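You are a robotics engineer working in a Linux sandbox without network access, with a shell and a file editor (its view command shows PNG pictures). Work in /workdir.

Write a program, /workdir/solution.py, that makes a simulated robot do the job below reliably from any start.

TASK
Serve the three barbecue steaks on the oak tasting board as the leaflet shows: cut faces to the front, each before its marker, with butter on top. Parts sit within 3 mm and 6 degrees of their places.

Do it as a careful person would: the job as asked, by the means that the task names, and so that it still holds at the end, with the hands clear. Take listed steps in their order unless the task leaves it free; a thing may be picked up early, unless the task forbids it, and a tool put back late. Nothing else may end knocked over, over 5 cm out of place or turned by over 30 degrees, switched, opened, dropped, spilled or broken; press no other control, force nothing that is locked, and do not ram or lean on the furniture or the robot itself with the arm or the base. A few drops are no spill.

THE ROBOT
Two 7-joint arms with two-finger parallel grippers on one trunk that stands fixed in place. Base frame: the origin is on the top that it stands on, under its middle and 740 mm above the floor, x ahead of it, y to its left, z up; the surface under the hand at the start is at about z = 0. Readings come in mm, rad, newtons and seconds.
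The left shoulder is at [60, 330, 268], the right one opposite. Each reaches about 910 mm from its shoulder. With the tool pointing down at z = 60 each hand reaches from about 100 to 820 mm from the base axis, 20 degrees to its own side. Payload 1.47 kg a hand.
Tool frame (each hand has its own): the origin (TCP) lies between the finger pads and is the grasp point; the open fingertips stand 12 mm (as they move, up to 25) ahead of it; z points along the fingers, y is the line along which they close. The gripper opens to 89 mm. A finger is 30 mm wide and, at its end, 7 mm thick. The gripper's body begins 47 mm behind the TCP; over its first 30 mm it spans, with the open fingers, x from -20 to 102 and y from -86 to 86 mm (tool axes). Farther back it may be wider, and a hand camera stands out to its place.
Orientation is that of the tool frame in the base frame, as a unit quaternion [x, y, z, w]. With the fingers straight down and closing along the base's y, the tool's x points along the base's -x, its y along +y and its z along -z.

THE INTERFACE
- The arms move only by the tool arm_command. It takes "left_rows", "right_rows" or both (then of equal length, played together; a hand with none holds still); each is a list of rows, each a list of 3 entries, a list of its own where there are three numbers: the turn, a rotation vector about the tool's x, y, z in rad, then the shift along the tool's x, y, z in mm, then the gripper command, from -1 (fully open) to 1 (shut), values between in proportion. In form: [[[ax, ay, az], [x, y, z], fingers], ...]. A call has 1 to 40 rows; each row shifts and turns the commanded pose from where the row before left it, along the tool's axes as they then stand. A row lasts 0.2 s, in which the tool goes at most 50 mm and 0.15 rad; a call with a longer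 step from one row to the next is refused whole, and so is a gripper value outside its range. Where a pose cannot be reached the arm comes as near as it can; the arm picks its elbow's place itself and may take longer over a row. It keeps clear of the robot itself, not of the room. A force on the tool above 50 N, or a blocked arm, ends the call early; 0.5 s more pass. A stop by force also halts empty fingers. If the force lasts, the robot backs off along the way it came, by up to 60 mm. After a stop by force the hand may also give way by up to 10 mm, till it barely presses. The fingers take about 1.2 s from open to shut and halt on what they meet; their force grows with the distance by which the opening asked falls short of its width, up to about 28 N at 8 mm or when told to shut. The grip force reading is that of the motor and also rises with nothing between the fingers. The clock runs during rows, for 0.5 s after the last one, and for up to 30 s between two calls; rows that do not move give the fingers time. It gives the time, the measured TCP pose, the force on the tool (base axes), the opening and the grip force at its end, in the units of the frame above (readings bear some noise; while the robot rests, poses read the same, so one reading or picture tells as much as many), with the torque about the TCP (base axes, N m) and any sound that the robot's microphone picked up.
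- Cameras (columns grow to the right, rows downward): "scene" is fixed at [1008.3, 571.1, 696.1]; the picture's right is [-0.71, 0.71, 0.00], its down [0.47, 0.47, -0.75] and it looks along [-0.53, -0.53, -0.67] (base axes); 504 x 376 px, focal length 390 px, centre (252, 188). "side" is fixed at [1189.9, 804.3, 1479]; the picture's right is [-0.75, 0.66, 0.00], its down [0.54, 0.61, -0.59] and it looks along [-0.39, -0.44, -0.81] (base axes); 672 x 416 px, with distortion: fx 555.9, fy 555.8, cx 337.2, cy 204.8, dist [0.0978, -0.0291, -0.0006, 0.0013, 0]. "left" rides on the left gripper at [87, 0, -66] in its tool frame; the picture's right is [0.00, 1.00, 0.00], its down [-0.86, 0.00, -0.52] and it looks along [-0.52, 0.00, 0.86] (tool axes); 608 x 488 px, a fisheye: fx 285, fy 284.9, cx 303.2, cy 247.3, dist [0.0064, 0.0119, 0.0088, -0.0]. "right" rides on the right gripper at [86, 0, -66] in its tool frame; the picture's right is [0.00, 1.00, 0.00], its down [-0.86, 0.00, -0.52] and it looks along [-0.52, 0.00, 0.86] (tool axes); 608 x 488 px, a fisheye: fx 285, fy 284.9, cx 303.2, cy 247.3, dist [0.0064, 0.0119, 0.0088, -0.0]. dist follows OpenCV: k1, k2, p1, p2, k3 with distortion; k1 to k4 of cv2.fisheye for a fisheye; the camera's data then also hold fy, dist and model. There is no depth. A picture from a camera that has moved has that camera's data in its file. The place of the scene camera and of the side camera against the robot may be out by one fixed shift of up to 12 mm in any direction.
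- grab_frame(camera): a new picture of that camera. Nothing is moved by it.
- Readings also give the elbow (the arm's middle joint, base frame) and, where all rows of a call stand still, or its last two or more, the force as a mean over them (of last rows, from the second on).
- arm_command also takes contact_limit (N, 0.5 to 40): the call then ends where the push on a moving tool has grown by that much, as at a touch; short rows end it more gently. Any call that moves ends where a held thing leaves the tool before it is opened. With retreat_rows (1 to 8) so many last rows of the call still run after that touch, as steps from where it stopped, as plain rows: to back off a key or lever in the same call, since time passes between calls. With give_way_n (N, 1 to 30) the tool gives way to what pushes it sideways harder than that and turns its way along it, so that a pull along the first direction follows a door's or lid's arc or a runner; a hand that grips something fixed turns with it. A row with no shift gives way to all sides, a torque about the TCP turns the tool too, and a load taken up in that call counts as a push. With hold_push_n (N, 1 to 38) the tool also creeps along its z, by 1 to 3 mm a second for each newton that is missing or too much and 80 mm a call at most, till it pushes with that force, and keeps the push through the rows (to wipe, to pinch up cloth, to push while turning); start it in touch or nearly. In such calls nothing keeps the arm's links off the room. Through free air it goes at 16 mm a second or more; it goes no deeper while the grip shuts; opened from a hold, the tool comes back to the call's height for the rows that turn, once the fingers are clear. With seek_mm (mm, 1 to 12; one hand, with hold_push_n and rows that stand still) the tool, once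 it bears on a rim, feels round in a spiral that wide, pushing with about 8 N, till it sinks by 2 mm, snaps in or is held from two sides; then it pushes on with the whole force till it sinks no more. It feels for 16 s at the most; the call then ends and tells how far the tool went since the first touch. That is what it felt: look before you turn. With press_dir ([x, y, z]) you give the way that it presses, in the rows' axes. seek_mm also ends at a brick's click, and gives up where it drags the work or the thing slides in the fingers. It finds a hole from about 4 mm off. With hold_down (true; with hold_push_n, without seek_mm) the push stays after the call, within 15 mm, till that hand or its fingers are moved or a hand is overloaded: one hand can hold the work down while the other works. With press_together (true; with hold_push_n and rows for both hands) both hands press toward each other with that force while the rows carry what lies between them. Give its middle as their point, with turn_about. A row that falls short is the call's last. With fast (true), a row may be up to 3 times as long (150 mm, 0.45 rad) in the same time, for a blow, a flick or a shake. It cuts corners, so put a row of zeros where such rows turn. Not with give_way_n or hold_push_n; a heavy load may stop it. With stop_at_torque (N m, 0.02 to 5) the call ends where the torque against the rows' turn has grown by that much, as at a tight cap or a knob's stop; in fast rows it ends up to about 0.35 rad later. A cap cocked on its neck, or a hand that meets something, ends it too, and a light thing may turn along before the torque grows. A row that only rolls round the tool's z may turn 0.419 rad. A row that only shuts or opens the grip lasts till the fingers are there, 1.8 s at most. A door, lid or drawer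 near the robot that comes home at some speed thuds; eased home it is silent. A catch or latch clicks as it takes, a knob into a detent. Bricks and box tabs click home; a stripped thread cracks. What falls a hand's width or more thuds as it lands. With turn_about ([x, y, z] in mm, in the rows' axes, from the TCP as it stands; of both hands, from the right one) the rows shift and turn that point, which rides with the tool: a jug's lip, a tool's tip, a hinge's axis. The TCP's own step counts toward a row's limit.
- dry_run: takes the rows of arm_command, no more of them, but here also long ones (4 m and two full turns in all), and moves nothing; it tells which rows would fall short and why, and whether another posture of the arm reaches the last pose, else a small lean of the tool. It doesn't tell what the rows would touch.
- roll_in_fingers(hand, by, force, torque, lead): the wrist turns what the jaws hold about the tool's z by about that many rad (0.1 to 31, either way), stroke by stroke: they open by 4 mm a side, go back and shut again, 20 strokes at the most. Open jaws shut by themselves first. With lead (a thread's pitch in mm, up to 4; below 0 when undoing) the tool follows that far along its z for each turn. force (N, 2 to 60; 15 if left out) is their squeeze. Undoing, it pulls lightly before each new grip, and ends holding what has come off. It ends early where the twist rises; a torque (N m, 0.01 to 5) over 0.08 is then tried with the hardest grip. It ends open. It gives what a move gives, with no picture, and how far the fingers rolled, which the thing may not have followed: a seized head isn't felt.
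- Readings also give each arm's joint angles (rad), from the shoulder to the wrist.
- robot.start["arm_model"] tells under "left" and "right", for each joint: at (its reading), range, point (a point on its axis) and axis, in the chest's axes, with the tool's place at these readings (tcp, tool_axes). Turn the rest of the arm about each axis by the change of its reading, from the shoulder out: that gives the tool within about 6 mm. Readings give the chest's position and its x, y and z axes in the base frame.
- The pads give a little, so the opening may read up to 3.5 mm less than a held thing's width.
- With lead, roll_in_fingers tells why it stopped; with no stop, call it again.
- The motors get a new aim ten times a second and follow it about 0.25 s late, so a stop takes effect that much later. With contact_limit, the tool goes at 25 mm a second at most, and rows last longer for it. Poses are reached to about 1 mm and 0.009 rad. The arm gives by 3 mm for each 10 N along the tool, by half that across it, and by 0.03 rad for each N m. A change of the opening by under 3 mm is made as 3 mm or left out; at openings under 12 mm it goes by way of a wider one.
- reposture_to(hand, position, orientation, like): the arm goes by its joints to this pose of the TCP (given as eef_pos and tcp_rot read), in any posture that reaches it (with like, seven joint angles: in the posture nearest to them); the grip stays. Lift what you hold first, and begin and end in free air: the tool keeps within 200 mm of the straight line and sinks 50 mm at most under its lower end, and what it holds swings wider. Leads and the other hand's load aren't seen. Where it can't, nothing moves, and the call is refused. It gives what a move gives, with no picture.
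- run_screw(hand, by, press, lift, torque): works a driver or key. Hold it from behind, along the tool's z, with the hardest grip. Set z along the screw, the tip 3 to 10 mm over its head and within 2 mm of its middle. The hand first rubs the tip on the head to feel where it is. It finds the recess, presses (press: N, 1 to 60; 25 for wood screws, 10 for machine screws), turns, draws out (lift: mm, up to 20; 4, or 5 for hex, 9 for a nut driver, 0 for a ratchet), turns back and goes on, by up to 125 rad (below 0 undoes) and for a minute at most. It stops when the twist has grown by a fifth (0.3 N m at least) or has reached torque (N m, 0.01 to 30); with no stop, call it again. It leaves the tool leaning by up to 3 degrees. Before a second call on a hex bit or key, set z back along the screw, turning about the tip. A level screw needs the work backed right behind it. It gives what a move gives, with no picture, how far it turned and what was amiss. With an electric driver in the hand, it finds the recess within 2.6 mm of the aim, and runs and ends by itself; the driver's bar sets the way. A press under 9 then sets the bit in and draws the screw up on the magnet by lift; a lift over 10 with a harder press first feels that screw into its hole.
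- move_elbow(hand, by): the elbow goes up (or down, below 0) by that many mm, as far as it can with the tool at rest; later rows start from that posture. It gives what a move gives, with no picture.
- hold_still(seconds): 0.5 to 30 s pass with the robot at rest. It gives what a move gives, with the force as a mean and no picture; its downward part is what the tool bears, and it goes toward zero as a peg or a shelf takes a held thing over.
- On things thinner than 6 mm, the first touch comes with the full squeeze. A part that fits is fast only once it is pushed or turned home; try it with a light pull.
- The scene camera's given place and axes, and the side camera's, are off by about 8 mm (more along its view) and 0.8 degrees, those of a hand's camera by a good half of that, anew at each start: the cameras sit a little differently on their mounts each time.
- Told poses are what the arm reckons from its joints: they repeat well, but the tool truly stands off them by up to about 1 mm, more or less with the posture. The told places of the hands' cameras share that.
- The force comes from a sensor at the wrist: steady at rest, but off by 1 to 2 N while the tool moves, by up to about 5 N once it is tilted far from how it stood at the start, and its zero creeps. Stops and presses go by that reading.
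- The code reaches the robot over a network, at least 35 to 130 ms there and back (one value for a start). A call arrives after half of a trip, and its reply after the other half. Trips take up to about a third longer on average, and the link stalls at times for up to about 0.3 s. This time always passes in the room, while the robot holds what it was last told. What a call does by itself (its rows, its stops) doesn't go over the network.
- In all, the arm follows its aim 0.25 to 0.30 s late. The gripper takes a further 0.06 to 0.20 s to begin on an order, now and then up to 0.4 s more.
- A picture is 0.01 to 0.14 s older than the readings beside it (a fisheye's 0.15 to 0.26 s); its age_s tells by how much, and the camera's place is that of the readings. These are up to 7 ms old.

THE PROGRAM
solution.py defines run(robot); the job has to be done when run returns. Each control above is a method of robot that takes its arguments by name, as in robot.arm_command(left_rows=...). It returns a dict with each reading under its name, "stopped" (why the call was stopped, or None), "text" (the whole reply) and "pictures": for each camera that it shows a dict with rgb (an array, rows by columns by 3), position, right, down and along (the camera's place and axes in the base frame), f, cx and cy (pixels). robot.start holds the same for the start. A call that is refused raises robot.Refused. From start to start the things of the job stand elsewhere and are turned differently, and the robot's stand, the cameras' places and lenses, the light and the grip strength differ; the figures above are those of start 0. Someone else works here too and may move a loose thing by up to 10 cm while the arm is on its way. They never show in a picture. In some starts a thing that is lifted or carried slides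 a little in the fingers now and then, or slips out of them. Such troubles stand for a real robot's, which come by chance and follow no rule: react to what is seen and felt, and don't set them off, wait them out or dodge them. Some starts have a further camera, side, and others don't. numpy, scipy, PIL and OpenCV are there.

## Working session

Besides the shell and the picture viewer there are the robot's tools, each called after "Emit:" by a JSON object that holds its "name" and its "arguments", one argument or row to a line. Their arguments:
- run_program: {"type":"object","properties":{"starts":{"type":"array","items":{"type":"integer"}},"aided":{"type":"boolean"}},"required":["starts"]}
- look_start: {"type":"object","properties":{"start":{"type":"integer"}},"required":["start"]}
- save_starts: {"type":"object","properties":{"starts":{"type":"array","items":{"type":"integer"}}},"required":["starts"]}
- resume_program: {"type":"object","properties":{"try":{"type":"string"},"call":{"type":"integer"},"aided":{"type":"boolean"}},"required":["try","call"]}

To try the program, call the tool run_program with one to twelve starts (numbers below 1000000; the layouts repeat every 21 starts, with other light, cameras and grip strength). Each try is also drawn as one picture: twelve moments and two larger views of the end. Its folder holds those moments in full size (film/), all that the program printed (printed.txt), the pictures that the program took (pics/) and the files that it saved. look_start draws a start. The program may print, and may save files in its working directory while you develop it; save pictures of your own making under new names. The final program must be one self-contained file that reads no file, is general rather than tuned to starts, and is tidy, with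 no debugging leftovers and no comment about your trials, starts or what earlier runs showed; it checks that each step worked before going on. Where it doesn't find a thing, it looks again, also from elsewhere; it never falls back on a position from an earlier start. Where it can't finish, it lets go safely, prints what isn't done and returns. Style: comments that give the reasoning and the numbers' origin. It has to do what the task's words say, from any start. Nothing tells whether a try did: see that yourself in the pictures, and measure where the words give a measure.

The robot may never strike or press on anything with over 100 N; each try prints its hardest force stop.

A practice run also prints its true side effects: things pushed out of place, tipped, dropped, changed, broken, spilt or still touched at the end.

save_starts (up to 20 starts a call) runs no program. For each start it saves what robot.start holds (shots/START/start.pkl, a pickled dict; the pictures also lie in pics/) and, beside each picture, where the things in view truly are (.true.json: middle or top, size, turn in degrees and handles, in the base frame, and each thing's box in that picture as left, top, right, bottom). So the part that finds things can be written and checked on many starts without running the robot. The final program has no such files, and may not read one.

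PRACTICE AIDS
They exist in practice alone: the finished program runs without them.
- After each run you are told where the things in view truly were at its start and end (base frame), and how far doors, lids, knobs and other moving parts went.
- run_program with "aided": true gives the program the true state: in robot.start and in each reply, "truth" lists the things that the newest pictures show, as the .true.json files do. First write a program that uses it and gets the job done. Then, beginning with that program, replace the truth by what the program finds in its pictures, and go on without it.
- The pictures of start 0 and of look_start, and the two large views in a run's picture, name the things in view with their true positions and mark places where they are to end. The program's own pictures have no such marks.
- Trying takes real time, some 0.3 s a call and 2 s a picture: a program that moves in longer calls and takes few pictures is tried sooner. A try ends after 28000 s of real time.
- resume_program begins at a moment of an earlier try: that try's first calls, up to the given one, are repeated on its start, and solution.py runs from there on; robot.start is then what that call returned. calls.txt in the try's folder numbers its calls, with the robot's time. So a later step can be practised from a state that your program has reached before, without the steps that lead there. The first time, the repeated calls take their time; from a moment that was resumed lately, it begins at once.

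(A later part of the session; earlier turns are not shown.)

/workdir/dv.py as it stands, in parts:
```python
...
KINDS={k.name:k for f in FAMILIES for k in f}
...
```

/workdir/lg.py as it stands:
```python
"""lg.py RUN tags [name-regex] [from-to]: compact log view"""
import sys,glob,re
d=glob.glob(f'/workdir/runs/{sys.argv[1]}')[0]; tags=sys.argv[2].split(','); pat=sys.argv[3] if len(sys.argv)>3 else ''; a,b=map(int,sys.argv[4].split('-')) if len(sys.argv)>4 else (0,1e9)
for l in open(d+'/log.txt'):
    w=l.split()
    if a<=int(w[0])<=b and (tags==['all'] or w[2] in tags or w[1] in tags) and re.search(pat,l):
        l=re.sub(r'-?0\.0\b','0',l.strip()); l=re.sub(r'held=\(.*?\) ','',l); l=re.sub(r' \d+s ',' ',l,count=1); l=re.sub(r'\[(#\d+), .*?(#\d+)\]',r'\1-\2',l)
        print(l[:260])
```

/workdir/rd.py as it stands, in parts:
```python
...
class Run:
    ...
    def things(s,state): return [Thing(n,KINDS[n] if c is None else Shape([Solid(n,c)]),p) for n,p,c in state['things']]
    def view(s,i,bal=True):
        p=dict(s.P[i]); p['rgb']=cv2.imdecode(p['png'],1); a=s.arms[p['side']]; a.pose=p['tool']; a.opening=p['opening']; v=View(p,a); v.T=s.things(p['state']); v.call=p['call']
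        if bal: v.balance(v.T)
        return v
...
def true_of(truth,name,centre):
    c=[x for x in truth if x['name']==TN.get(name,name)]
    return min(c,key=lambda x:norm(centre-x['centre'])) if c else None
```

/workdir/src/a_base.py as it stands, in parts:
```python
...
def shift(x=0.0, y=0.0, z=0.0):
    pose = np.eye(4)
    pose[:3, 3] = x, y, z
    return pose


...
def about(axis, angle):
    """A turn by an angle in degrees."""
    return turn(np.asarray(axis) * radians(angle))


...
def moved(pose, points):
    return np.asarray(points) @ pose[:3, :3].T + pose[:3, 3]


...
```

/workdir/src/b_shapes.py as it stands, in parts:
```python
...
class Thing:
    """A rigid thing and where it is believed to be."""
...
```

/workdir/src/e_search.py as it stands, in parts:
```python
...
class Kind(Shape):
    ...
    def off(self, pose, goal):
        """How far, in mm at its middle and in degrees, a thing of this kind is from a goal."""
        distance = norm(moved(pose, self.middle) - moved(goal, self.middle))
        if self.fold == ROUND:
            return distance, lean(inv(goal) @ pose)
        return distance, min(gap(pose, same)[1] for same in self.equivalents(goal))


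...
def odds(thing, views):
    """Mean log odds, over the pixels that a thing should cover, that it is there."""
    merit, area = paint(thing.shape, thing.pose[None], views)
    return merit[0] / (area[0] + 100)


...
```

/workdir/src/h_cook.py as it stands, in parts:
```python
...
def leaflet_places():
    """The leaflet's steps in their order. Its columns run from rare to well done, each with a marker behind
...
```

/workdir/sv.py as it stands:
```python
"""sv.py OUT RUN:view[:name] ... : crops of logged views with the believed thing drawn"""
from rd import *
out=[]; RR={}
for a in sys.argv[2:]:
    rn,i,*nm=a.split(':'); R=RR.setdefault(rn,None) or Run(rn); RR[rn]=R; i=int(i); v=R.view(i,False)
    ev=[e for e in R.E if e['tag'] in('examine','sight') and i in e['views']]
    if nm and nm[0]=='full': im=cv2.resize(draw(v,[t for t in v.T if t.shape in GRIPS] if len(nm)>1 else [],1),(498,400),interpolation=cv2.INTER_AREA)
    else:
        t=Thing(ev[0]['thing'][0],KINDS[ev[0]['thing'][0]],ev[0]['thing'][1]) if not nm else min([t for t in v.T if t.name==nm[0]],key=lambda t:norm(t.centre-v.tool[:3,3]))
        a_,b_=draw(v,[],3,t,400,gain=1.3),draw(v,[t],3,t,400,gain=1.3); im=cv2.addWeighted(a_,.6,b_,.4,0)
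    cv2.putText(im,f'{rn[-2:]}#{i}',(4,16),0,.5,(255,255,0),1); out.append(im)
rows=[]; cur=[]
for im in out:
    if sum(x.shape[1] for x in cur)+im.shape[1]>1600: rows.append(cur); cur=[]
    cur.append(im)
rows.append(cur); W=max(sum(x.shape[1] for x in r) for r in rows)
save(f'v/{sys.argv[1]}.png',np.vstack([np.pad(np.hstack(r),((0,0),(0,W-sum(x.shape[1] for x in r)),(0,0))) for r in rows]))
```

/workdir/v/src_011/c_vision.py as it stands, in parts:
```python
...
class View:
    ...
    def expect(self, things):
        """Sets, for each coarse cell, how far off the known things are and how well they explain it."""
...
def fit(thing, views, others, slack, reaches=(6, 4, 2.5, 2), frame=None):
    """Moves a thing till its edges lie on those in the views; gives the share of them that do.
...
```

```bash
cd /workdir && python lg.py 015_start0 examine | cut -c1-230; cat mock.py
```

```text
74 examine thing=dish@([512.0 -320.2 8.8][0 0 -90.3]) marks=[0.94, 0.97] odds=[2.38, 1.75] change=[0.64, 0.15] at=([-328.9 -26.2 7.9][0.3 0.1 -178.6]) views=#16-#17 names=[1.99]
102 examine thing=dish@([480.2 -111.5 14.9][0.1 -0.1 87.4]) marks=[0.88] odds=[1.13, 2.36] change=[0.82, 0.35] at=([-121.4 11.5 15.0][0 0 -0.3]) views=#19-#20 names=[1.61]
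108 examine thing=dish@([512.3 -240.1 8.8][0 0 89.7]) marks=[0.99, 0.99] odds=[2.33, 1.37] change=[0.85, 0.05] at=([-248.6 -25.6 9.1][0 0.1 1.9]) views=#21-#22 names=[1.74]
129 examine thing=dish@([481.8 -32.0 15.4][-0.1 0.1 87.9]) marks=[0.90] odds=[0.98, 2.28] change=[0.40, 0.01] at=([-41.9 12.4 15.0][0 0 0]) views=#24-#25 names=[1.48]
135 examine thing=dish@([565.3 -463.5 6.9][1.8 9.7 -152.6]) marks=[1.18, 1.20] odds=[2.56, 2.60] change=[1.15, 2.40] at=([-470 -87.1 5.6][-7.2 -5.1 119.1]) views=#26-#27 names=[2.59]
209 examine thing=dish@([488.6 47.8 15.3][-0.2 0 87.9]) marks=[1.08] odds=[2.45, 1.59, 2.35] change=[0.63, 0.07] at=([38.3 11.7 15.0][0 0 0]) views=#38-#40 names=[2.15]
218 examine thing=rare steak@([550.4 320 8.9][0 0 89.8]) marks=[0.92, 0.92] odds=[2.29, 1.18] change=[0.94, 0.08] at=([312.7 -40.1 9.1][0.1 -0.1 1.9]) views=#41-#42 names=[1.60, 0.77, 0.76]
243 examine thing=rare steak@([482.8 -112.9 20.1][0 0 87.9]) marks=[0.59] odds=[0.18, 1.39] change=[0.66, 0.18] at=([-122.1 11.3 20][0 0 -0.2]) views=#44-#45 names=[0.64, 0.45, 0.45]
249 examine thing=medium steak@([550.4 400 8.8][0 0 90.3]) marks=[0.96, 0.96] odds=[2.22, 1.34] change=[0.82, 0.06] at=([392.8 -38.7 9.2][0 0 2.3]) views=#46-#47 names=[0.94, 1.67, 0.77]
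280 examine thing=medium steak@([486.4 -33.2 20.5][0 0 88.3]) marks=[0.71] odds=[0.75, 1.98] change=[1.42, 0.34] at=([-42.5 10.7 20][0 -0.2 0.3]) views=#51-#52 names=[0.94, 1.22, 0.50]
286 examine thing=well steak@([550.3 240.2 8.9][0 0 89.8]) marks=[0.93, 0.93] odds=[2.14, 0.93] change=[0.40, 0.10] at=([233.0 -43.6 9.2][0 -0.2 1.8]) views=#53-#54 names=[0.48, 0.48, 1.38]
314 examine thing=well steak@([487.9 47.8 20.5][0 0 88.4]) marks=[0.76] odds=[0.83, 2.09] change=[0.78, 0.51] at=([38.6 12.5 20][0 -0.2 0.5]) views=#57-#58 names=[0.51, 0.52, 1.31]
320 examine thing=butter@([482.8 254.0 9.0][0 0 99.1]) marks=[1.22, 1.22] odds=[2.55, 2.28] change=[0.88, 0.00] at=([244.5 25.1 9.2][0 -0.2 11.2]) views=#59-#60 names=[2.46]
347 examine thing=butter@([477.5 -112.6 48.9][0 0 57.3]) marks=[1.09] odds=[1.69, 2.13] change=[0.58, 0.08] at=([-122.3 16.5 48.5][0 -0.1 -30.6]) views=#62-#63 names=[1.91]
353 examine thing=butter@([660.7 226.9 8.7][0 0 176.0]) marks=[1.21, 1.22] odds=[2.54, 2.49] change=[1.60, 0.00] at=([223.7 -154.3 8.8][-0.1 -0.1 88.1]) views=#64-#65 names=[2.59]
369 examine thing=butter@([619.3 262.4 8.7][0 0 134.7]) marks=[-0.58, 1.16] odds=[2.44, 1.78] change=[54.51, 0.00] at=([257.6 -111.6 8.9][0 -0.1 46.7]) views=#66-#67 names=[2.20]
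375 examine thing=butter@([619.9 262.4 8.7][0 0 -147.6]) marks=[1.19, 1.22] odds=[2.53, 2.42] change=[0.61, 0.00] at=([257.7 -112.2 8.9][-0.1 -0.1 124.5]) views=#68-#69 names=[2.54]
400 examine thing=butter@([480.9 -33.6 48.9][0 0 56.8]) marks=[1.12] odds=[1.68, 2.20] change=[1.34, 0.12] at=([-42.9 16.1 48.5][0 -0.1 -31.2]) views=#71-#72 names=[1.94]
406 examine thing=butter@([687.3 383.5 6.8][-19.2 23.7 -68.4]) marks=[1.05, 1.06] odds=[1.37, 0.97] change=[0.94, 3.32] at=([381.3 -175.4 7.4][3.6 39.8 -153.4]) views=#73-#74 names=[1.18]
433 examine thing=butter@([482.8 47.2 48.7][0 0 89.1]) marks=[1.27] odds=[2.64, 2.19] change=[0.25, 0.26] at=([37.8 16.9 48.5][-0.1 -0.2 1.1]) views=#76-#77 names=[2.54]
440 examine thing=rare marker@([414.4 -240.1 10.3][0.3 0.4 89.5]) marks=[1.11, 1.11] odds=[1.47, 2.23] change=[0.32, 0.32] at=([-251.7 75.0 8.8][0.3 -0.2 1.5]) views=#78-#79 names=[1.78, -0.66, -1.04]
461 examine thing=rare marker@([404.9 -109.4 5.9][-0.3 0.1 87.3]) marks=[1.03, 1.03] odds=[2.16, 1.79] change=[3.32, 0.15] at=([-122.1 89.3 6.0][0 0 -0.1]) views=#81-#82 names=[1.98, -0.68, -0.75]
467 examine thing=rare marker@([404.9 -109.5 5.8][-0.4 0.1 87.3]) marks=[0.95, 0.95] odds=[1.66, 2.28] change=[0.06, 0.01] at=([-122.2 89.3 6.0][0 0 -0.2]) views=#83-#84 names=[1.92, -0.50, -0.76]
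495 examine thing=rare marker@([410.3 -109.5 5.7][-0.3 0.1 87.6]) marks=[0.78] odds=[2.48, 0.31] change=[2.25, 0.00] at=([-121.7 83.8 6.0][0 0 0]) views=#86-#87 names=[1.03, -0.92, -1.16]
501 examine thing=rare marker@([410.5 -109.2 6.2][-0.3 0.1 87.7]) marks=[0.83] odds=[0.43, 2.35] change=[0.08, 0.13] at=([-121.7 83.8 6.0][0 0 0.1]) views=#88-#89 names=[1.09, -0.79, -1.08]
527 examine thing=rare marker@([407.1 -109.7 6.5][-2.4 2.7 -92.5]) marks=[0.98] odds=[1.88, 0.56] change=[1.05, 3.40] at=([-122.3 87.0 6.3][-0.5 -5.3 179.9]) views=#93-#94 names=[1.12, -1.09, -1.02]
533 examine thing=medium marker@([414.8 -400.1 11.9][-0.1 0.1 89.9]) marks=[1.11, 1.11] odds=[2.11, 1.61] change=[1.16, 0.68] at=([-412.0 66.7 10.6][0.1 -0.1 2.4]) views=#95-#96 names=[0.44, 2.00, -1.20]
563 examine thing=medium marker@([409.8 -29.3 6.0][-0.2 -0.1 87.5]) marks=[1.00] odds=[1.93, 1.84] change=[1.21, 0.06] at=([-42.1 87.2 6.0][0 0 0.1]) views=#98-#99 names=[0.40, 1.93, -1.55]
569 examine thing=well marker@([414.5 -320.1 10.6][-0.2 0.2 -90.4]) marks=[1.04, 1.04] odds=[1.26, 2.04] change=[0.85, 1.27] at=([-332.4 69.7 10.1][0.2 0.7 -177.9]) views=#100-#101 names=[-2.14, -2.13, 1.57]
593 examine thing=well marker@([414.6 49.9 5.8][-0.2 -0.1 87.2]) marks=[0.73] odds=[0.49, 1.04] change=[0.57, 0.25] at=([37.4 86.1 6.0][0 0 -0.3]) views=#103-#104 names=[-2.22, -2.12, 0.90]
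599 examine thing=barbecue dip@([609.7 -346.4 9.0][0 0 151.0]) marks=[0.60, 0.64] odds=[1.31, 0.35] change=[0.27, 0.00] at=([-349.7 -126.7 7.8][0.1 -0.2 63.6]) views=#105-#106 names=[0.71, -1.14, -1.41]
617 examine thing=barbecue dip@([567.4 -115.4 14.5][0 -0.1 87.5]) marks=[0.52, 0.52] odds=[0.10, 0.92] change=[0.59, 0.00] at=([-121.5 -73.7 14.0][0 0 0]) views=#108-#109 names=[0.41, -1.19, -1.36]
623 examine thing=chili dip@([624.8 -240.4 8.9][0 0 55.0]) marks=[0.69, 0.69] odds=[1.47, 0.87] change=[1.05, 0.00] at=([-243.9 -136.6 8.4][0.1 0 -32.4]) views=#110-#111 names=[-1.61, 1.10, -1.80]
648 examine thing=chili dip@([571.1 -35.4 14.5][-0.1 0 87.5]) marks=[0.93] odds=[1.70, 1.47] change=[0.21, 0.00] at=([-41.8 -74.0 14.0][0 0 0]) views=#113-#114 names=[-1.53, 1.63, -1.56]
654 examine thing=horseradish dip@([657.9 -419.4 9.1][0 0 145.6]) marks=[0.87, 0.87] odds=[1.97, 1.93] change=[0.83, 0.00] at=([-421.7 -177.4 7.8][0 -0.1 58.1]) views=#115-#116 names=[-0.93, -1.85, 1.97]
683 examine thing=horseradish dip@([574.4 44.4 14.5][-0.2 0 87.5]) marks=[0.80] odds=[0.88, 1.57] change=[0.47, 0.00] at=([38.4 -74.3 14.0][0 0 0]) views=#118-#119 names=[-0.03, -1.28, 1.15]
690 examine thing=bottle@([346.7 172.4 0][0 0 -82.0]) marks=[0.50, 0.57] odds=[1.35, 0.96] change=[1.81, 3.24] at=([156.4 158.8 0.1][0.1 0.2 -169.5]) views=#120-#121 names=[1.11]
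718 examine thing=bottle@([430.9 135.0 5.1][-0.2 0.1 88.1]) marks=[0.63] odds=[-0.02, 1.54] change=[1.04, 0.20] at=([123.6 72.9 6.0][0 0 0.2]) views=#123-#124 names=[0.65]
724 examine thing=mill@([358.2 386.6 0][0 0 -162.3]) marks=[0.75, 0.76] odds=[1.19, 1.14] change=[0.68, 0.00] at=([372.3 154.8 1.5][-0.1 -0.1 109.8]) views=#125-#126 names=[1.17]
742 examine thing=mill@([502.7 132.1 7.8][-0.2 0.3 88.0]) marks=[0.38] odds=[0.23, -0.41] change=[0.71, 0.00] at=([123.5 0.5 8.0][0 0 0]) views=#128-#129 names=[-0.00]
779 examine thing=mill@([502.7 132.9 8.0][-0.2 0.1 87.9]) marks=[0.36] odds=[0.16, -0.19, 0.63] change=[0.56, 0.00] at=([123.9 0.9 8.0][0 0 0]) views=#138-#140 names=[0.16]
812 examine thing=mill@([502.8 132.8 8.2][-0.2 0.1 87.9]) marks=[0.33] odds=[0.18, -0.38, 0.42] change=[0.30, 0.00] at=([123.9 0.8 8.0][0 0 0]) views=#149-#151 names=[0.02]
845 examine thing=mill@([502.5 132.8 8.0][-0.1 0.2 87.9]) marks=[0.36] odds=[0.04, -0.18, 0.71] change=[0.18, 0.00] at=([124.0 0.9 8.0][0 0 0]) views=#160-#162 names=[0.14]
878 examine thing=mill@([502.6 132.8 8.1][-0.1 0.2 87.9]) marks=[0.34] odds=[0.06, -0.36, 0.71] change=[0.54, 0.00] at=([123.9 1.1 8.0][0 0 0]) views=#171-#173 names=[0.07]
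911 examine thing=mill@([502.7 132.9 8.1][-0.1 0.1 87.9]) marks=[0.40] odds=[0.11, 0.10, 0.70] change=[0.47, 0.00] at=([124.0 0.9 8.0][0 0 0]) views=#182-#184 names=[0.28]
920 examine thing=brush@([425.2 399.6 7.7][0 -0.1 -73.4]) marks=[1.09, 1.13] odds=[2.35, 2.44] change=[0.34, 0.07] at=([387.7 88.2 8.3][0.2 -0.1 -161.3]) views=#185-#186 names=[2.46]
945 examine thing=brush@([571.2 129.6 -0.4][-0.3 0.2 88.1]) marks=[0.80] odds=[1.66, 1.16] change=[0.61, 0.00] at=([123.4 -68.2 0][0 0 0]) views=#188-#189 names=[1.51]
# kinematic mock: planner + logic on the 21 layouts, vision stubbed
exec(open('/workdir/dv.py').read())
VERB='-v' in sys.argv
def log(tag,**kw):
    if tag=='route': M.last=kw
    if tag=='trouble': print('  TROUBLE',kw['text'])
class Mock:
    class Refused(Exception): pass
    def __init__(s,start):
        s.start=dict(start); s.r={k:v for k,v in start.items() if k!='pictures'}; s.r['stopped']=None
        s.k={h:Arm(s,h) for h in('left','right')}; s.t=0; s.minroom=(1e9,''); s.bad=[]; s.nrep=0; s.j2=0; s.j7=0
    def reply(s):
        for h,a in s.k.items():
            s.r[h+'_eef_pos']=a.pose[:3,3].tolist(); s.r[h+'_tcp_rot']=Rotation.from_matrix(a.pose[:3,:3]).as_quat().tolist(); s.r[h+'_joint angles']=a.joints.tolist(); s.r[h+'_opening']=a.opening
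        return dict(s.r)
    def watch(s,h):
        a=s.k[h]; c=[x for x in s.cook.arms if x.side==h][0]; a.fence=c.fence; r=a.elbow_room(a.joints); s.minroom=min(s.minroom,(r,f'{h} {s.last["thing"].name if s.last else ""} {a.pose[:3,3].round()} q{a.joints.round(2)}'))
        s.j2=min(s.j2,a.joints[1]); s.j7=max(s.j7,abs(a.joints[6]))
        e=gap(a.chain(a.joints)[0],a.pose)
        if e[0]>4 or abs(a.joints[6])>3.03: s.bad.append(f'{h} short {e[0]:.0f} at {a.pose[:3,3].round()} q{a.joints.round(2)}')
    def arm_command(s,left_rows=None,right_rows=None,contact_limit=None,**kw):
        h='left' if left_rows else 'right'; a=s.k[h]; c=[x for x in s.cook.arms if x.side==h][0]; s.r['stopped']=None; rows=left_rows or right_rows; assert len(rows)<=40
        for t,d,g in rows:
            assert norm(t)<=.15 and norm(d)<=50 and -1<=g<=1,(t,d,g)
            new=a.pose@shift(*d)@turn(t); s.t+=.2
            if contact_limit and c.load and (new@c.held)[2,3]<s.goalz:
                a.pose=shift(z=s.goalz-(new@c.held)[2,3])@new; s.r['stopped']='touch'; break
            a.pose=new; a.joints=a.drift(a.joints,[a.pose]); s.watch(h); w=(1-g)/2*89; G=s.grip
            a.opening=(G.shut+1.7 if G.soft else G.width) if G and abs(w-G.shut)<.01 else w
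        s.t+=.6; return s.reply()
    def hold_still(s,seconds): s.t+=seconds; s.r['stopped']=None; return s.reply()
    def reposture_to(s,hand,position,orientation,like):
        a=s.k[hand]; a.pose=shift(*position); a.pose[:3,:3]=Rotation.from_quat(orientation).as_matrix(); a.joints=a.drift(np.array(like),[a.pose]*3); s.nrep+=1; s.t+=1; return s.reply()
class C(Cook):
    def survey(s):
        for arm in s.arms: arm.reposture(arm.home,arm.posture(arm.home))
        n=[len(s.look_over_side(a)) for a in s.arms]; s.board=[t for t in T if t.name=='board'][0]; s.things=[T[0],s.board]
        for a in s.arms: M.k[a.side].fence=a.fence=moved([t for t in T if t.name=='leaflet'][0].pose,LEAFLET_EDGES)
        n+=[len(s.look_over_board(a)) for a in s.arms[::-1]]
        if sum(n)<16: print('  views',n)
        s.things=list(T); s.lost=[]
    def look(s,arm,pose=None):
        if pose is not None: s.move(arm,pose)
        M.t+=1; return 1
    def examine(s,arm,thing,views):
        if len(views)<2: print('  few views',thing.name,len(views))
        thing.checked=True
        if thing.shape is BUTTER and 20<lean(thing.pose)<60 and thing in s.moved: thing.pose=shift(*thing.centre[:2],ground(thing.centre[None],s.others(thing))[0])
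    def sight(s,*a): pass
    def see_board(s,*a): return True
    def review(s): s.look_over_board(s.nearer_arm(s.board.centre))
    def lower(s,arm,grip,goal,depth): M.goalz=goal[2,3]; return super().lower(arm,grip,goal,depth)
    def pick(s,rt):
        M.grip=rt.grip; s.moved.append(rt.thing)
        if VERB or rt.cost>2.5 or not rt.place: OUT.append(f"{rt.thing.name} {rt.cost:.1f} {rt.arm.side[0]} {180-lean(rt.start@rt.tool):.0f}/{180-lean(rt.goal@rt.tool):.0f} w{rt.grip.width}"+('' if rt.place else f' ->{rt.goal[0,3]:.0f},{rt.goal[1,3]:.0f} l{lean(rt.goal):.0f}'))
        super().pick(rt)
for n in [int(a) for a in sys.argv[1:] if a!='-v']:
    V,A,D,T=loadfound(n); t0=time.time(); OUT=[]
    for t in T:
        if t.shape in GRIPS: refit(t,best_views(V,t.centre,5),T,(),(3,2,2))
    M=Mock(D['start']); M.grip=None; M.last=None; c=M.cook=C(M); c.moved=[]; c.work()
    print(n,f'cpu {time.time()-t0:.0f}s sim {M.t:.0f}s rep {M.nrep} j2 {M.j2:.2f} j7 {M.j7:.2f} room {M.minroom[0]:.0f}',M.minroom[1] if M.minroom[0]<8 else '','|',' | '.join(OUT),len(M.bad),M.bad[:2],flush=True)
```

```bash
cd /workdir && cat > t33.py <<'EOF'
# seat hypothesis against the free fit, on logged examine views of parts at their places
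from rd import *
P=leaflet_places()
for rn in sys.argv[1:]:
    R=Run(rn); seen={}
    for e in R.E:
        if e['tag']!='examine': continue
        n,pose=e['thing']; k=KINDS[n]; T=R.things(e['state']); B=[t for t in T if t.name=='board'][0]
        S=[B.pose@p.pose for p in P if p.kind is k and not p.on and k.off(pose,B.pose@p.pose)[0]<8]
        seen[n]=seen.get(n,0)+bool(S)
        if not S or seen[n]>4: continue
        me=min([t for t in T if t.name==n],key=lambda t:norm(t.pose[:3,3]-pose[:3,3])); O=[t for t in T if t is not me]
        V=[R.view(i) for i in e['views']]
        for v in V: v.expect(O)
        f=Thing(n,k,S[0]); sf=fit(f,V,O,(3,3,2,6,6,4),(8,5,3,2))
        r=Thing(n,k,S[0]); sr=fit(r,V,O,(.5,.5,.05,.01,.01,.6),(2.5,2))
        g=Thing(n,k,S[0]); sg=fit(g,V,O,(.5,.5,.5,1,1,.6),(2.5,2))
        d=lambda t:f"{(inv(S[0])@t.pose)[:3,3].round(1)} {k.off(t.pose,S[0])[1]:.1f}"
        print(e['call'],n[:9],f'free {sf:.2f} {d(f)} | seat {sr:.2f} {d(r)} | {sg:.2f} odds {odds(r,V):.1f}')
EOF
python t33.py 015_start0 015_start2 | tr -s ' '
```

```text
102 dish free 0.63 [ 0.4 -0.7 0.4] 1.4 | seat 0.56 [ 0.6 -0.5 0. ] 0.3 | 0.62 odds 1.6
129 dish free 0.68 [-0.3 -0.1 0.7] 1.2 | seat 0.60 [0.1 0.4 0. ] 0.0 | 0.67 odds 1.5
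209 dish free 0.69 [ 0.4 -0.3 0.4] 1.1 | seat 0.65 [ 0.3 -0.3 0. ] 0.0 | 0.70 odds 2.1
461 rare mark free 0.73 [0.2 0.2 0. ] 3.0 | seat 0.19 [ 0.3 -0.3 0. ] 0.1 | 0.19 odds 0.6
467 rare mark free 0.71 [ 0.1 -0. -0.2] 3.3 | seat 0.21 [ 0.2 -0.3 -0. ] 0.1 | 0.22 odds 0.6
495 rare mark free 0.74 [ 0.2 0.5 -0. ] 2.6 | seat 0.23 [-0. -0.9 -0. ] 0.2 | 0.18 odds 0.5
501 rare mark free 0.74 [ 0.2 0.8 -0.1] 2.8 | seat 0.27 [ 0. -0.8 -0. ] 0.1 | 0.21 odds 1.1
563 medium ma free 0.64 [-0.5 0.1 0.2] 1.1 | seat 0.61 [-0.1 1.2 0. ] 0.1 | 0.64 odds 1.9
593 well mark free 0.63 [-1. 10.1 0.2] 8.9 | seat 0.55 [-0.6 0.1 -0. ] 0.2 | 0.56 odds 0.9
617 barbecue free 0.50 [0.4 1.2 0. ] 1.6 | seat 0.44 [0.5 0.3 0. ] 0.0 | 0.48 odds 0.4
648 chili dip free 0.69 [0.3 0.6 0.2] 1.8 | seat 0.61 [ 0.2 -0.1 0. ] 0.0 | 0.69 odds 1.6
683 horseradi free 0.45 [-0.1 -2.5 0.6] 6.1 | seat 0.58 [ 0.4 -0.3 0. ] 0.0 | 0.64 odds 1.1
718 bottle free 0.49 [-3.7 1.1 -0.3] 2.3 | seat 0.49 [-0.4 0.9 -0. ] 0.2 | 0.48 odds 0.7
742 mill free 0.42 [-1.4 -1.2 -0.6] 1.5 | seat 0.38 [-0.4 0.5 -0. ] 0.0 | 0.43 odds 0.0
779 mill free 0.36 [-0. 1.2 -0.8] 0.1 | seat 0.32 [-0.1 0.9 -0. ] 0.0 | 0.37 odds 0.2
812 mill free 0.38 [ 0.2 1.2 -1. ] 0.3 | seat 0.33 [-0.1 0.8 -0. ] 0.0 | 0.37 odds 0.0
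845 mill free 0.38 [ 0.4 1.6 -0.9] 0.4 | seat 0.33 [ 0. 0.9 -0. ] 0.0 | 0.37 odds 0.1
945 brush free 0.54 [ 0.1 -0.2 0.8] 0.5 | seat 0.50 [-0.6 -0.2 0. ] 0.0 | 0.54 odds 1.5
154 dish free 0.75 [ 0.1 -0.7 0.3] 0.7 | seat 0.71 [ 0.1 -0.4 0. ] 0.2 | 0.75 odds 1.8
183 dish free 0.75 [-0.4 -0.5 0.3] 0.7 | seat 0.74 [-0.2 -0.3 0. ] 0.2 | 0.75 odds 1.7
216 dish free 0.78 [ 0.4 -0.7 0.5] 0.9 | seat 0.72 [ 0.3 -0.3 0. ] 0.3 | 0.79 odds 1.8
477 rare mark free 0.75 [-0.4 0.1 -0.2] 0.5 | seat 0.75 [-0.7 -0.1 -0. ] 0.1 | 0.75 odds 1.6
505 medium ma free 0.66 [-0.2 0.1 0.4] 0.5 | seat 0.69 [-0.2 -0.3 0. ] 0.1 | 0.70 odds 2.3
532 well mark free 0.58 [-0.2 9.2 0.9] 8.0 | seat 0.62 [0.2 0.3 0. ] 0.0 | 0.63 odds 0.9
563 barbecue free 0.64 [-0.8 0.1 0.3] 1.3 | seat 0.59 [-0.3 0. 0. ] 0.0 | 0.63 odds 0.5
590 chili dip free 0.65 [0.8 0.4 0.2] 1.3 | seat 0.60 [0.8 0. 0. ] 0.0 | 0.64 odds 1.5
936 bottle free 0.52 [-0.6 0.4 -0.8] 1.5 | seat 0.49 [ 0.4 0.9 -0. ] 0.3 | 0.52 odds 0.5
1040 mill free 0.38 [-1. 1.5 -1. ] 0.6 | seat 0.29 [-0.5 0.6 -0. ] 0.0 | 0.38 odds -0.1
1083 mill free 0.39 [-0.3 1.2 -1.1] 0.2 | seat 0.29 [-0.3 0.8 -0. ] 0.0 | 0.38 odds -0.0
1121 mill free 0.39 [-0.6 0.5 -0.9] 0.3 | seat 0.31 [-0.4 0.7 -0. ] 0.0 | 0.40 odds -0.1
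1163 mill free 0.40 [-0.9 0.4 -1.1] 0.4 | seat 0.30 [-0.4 0.6 -0. ] 0.0 | 0.40 odds -0.1
1327 brush free 0.55 [-0.6 -0.1 1.6] 0.4 | seat 0.50 [-0.7 0.1 0. ] 0.0 | 0.53 odds 1.4
```

```bash
cd /workdir && python sv.py b1 015_start0:81 015_start0:82 015_start0:128 015_start0:129 015_start0:139 015_start0:123 015_start0:102 015_start0:103
```

```text
(no output)
```

View /workdir/v/b1.png

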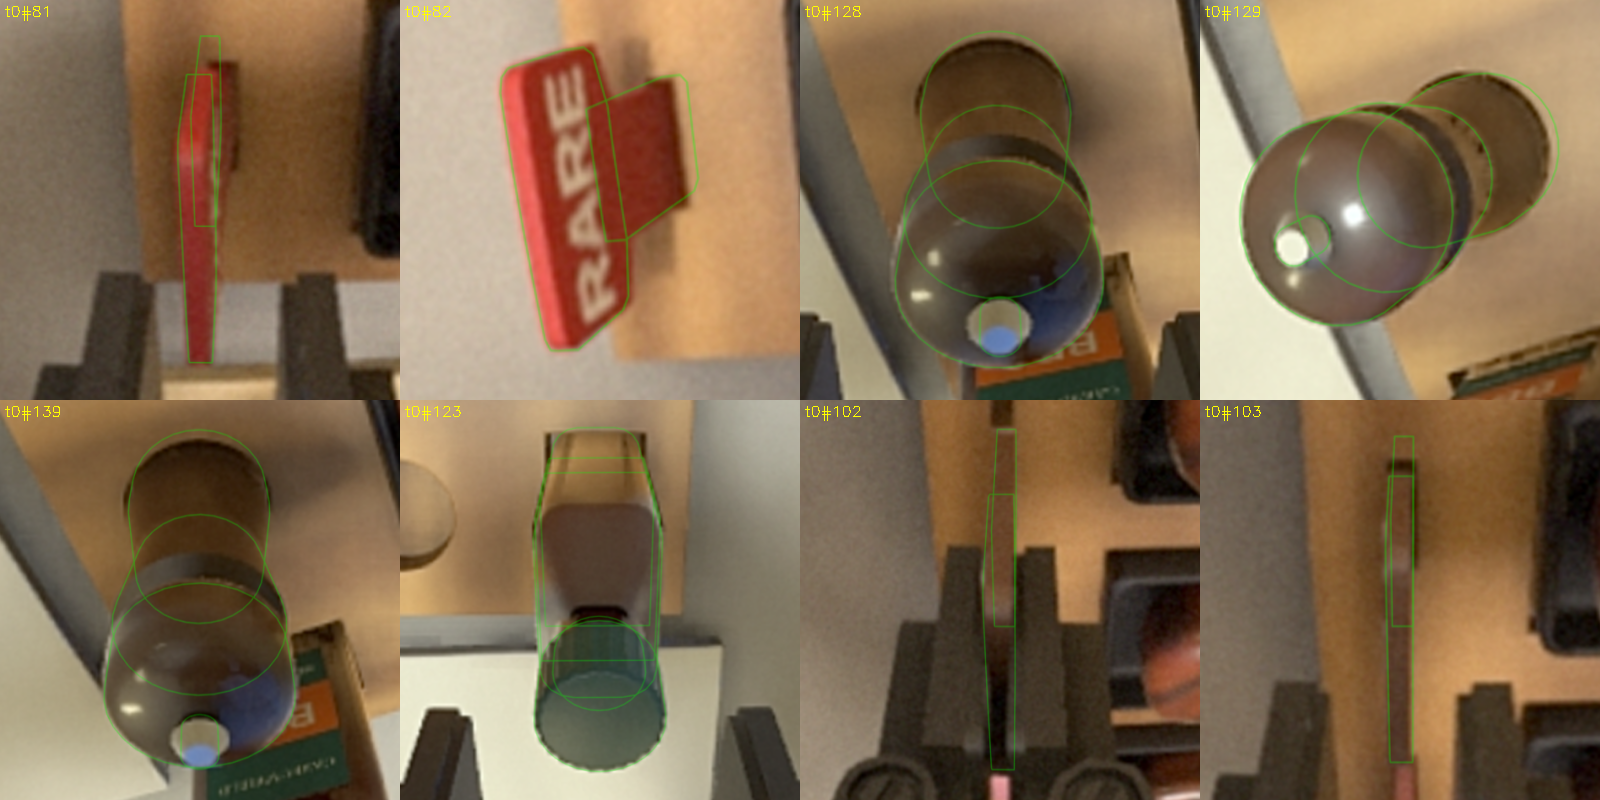

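```bash
cd /workdir && cat > t34.py <<'EOF'
from rd import *
R=Run('015_start0')
for e in R.E:
    if e['tag']=='examine' and 'marker' in e['thing'][0]:
        n,p=e['thing']; t=true_of(e['truth'],n,moved(p,KINDS[n].middle)); b=[x for x in e['truth'] if 'board' in x['name']][0]
        B=shift(*b['centre'])@about(Z,b['yaw'])@shift(z=-11)
        print(e['call'],n,moved(inv(B),t['centre']).round(1),t['yaw']-b['yaw'],t['tilt'])
print(t)
EOF
python t34.py
```

```text
440 rare marker [-251.7   74.3   43. ] 2.0 0
461 rare marker [-121.1   87.8   38. ] 0.0 4
467 rare marker [-121.1   87.8   38. ] 0.0 4
495 rare marker [-121.    84.8   38. ] 0.0 2
501 rare marker [-121.    84.8   38. ] 0.0 2
527 rare marker [-122.    84.8   38. ] 0.0 3
533 medium marker [-411.6   68.7   43. ] 2.0 0
563 medium marker [-41.   86.6  38. ] -180.0 1
569 well marker [-331.7   71.5   43. ] 2.0 0
593 well marker [38.  85.4 38. ] -1.0 0
{'name': 'well done marker', 'centre': [414.0, 50.0, 38.0], 'size': [46.0, 4.0, 64.0], 'yaw': 87.0, 'tilt': 0, 'foot_top_z': [6.0, 70.0]}
```

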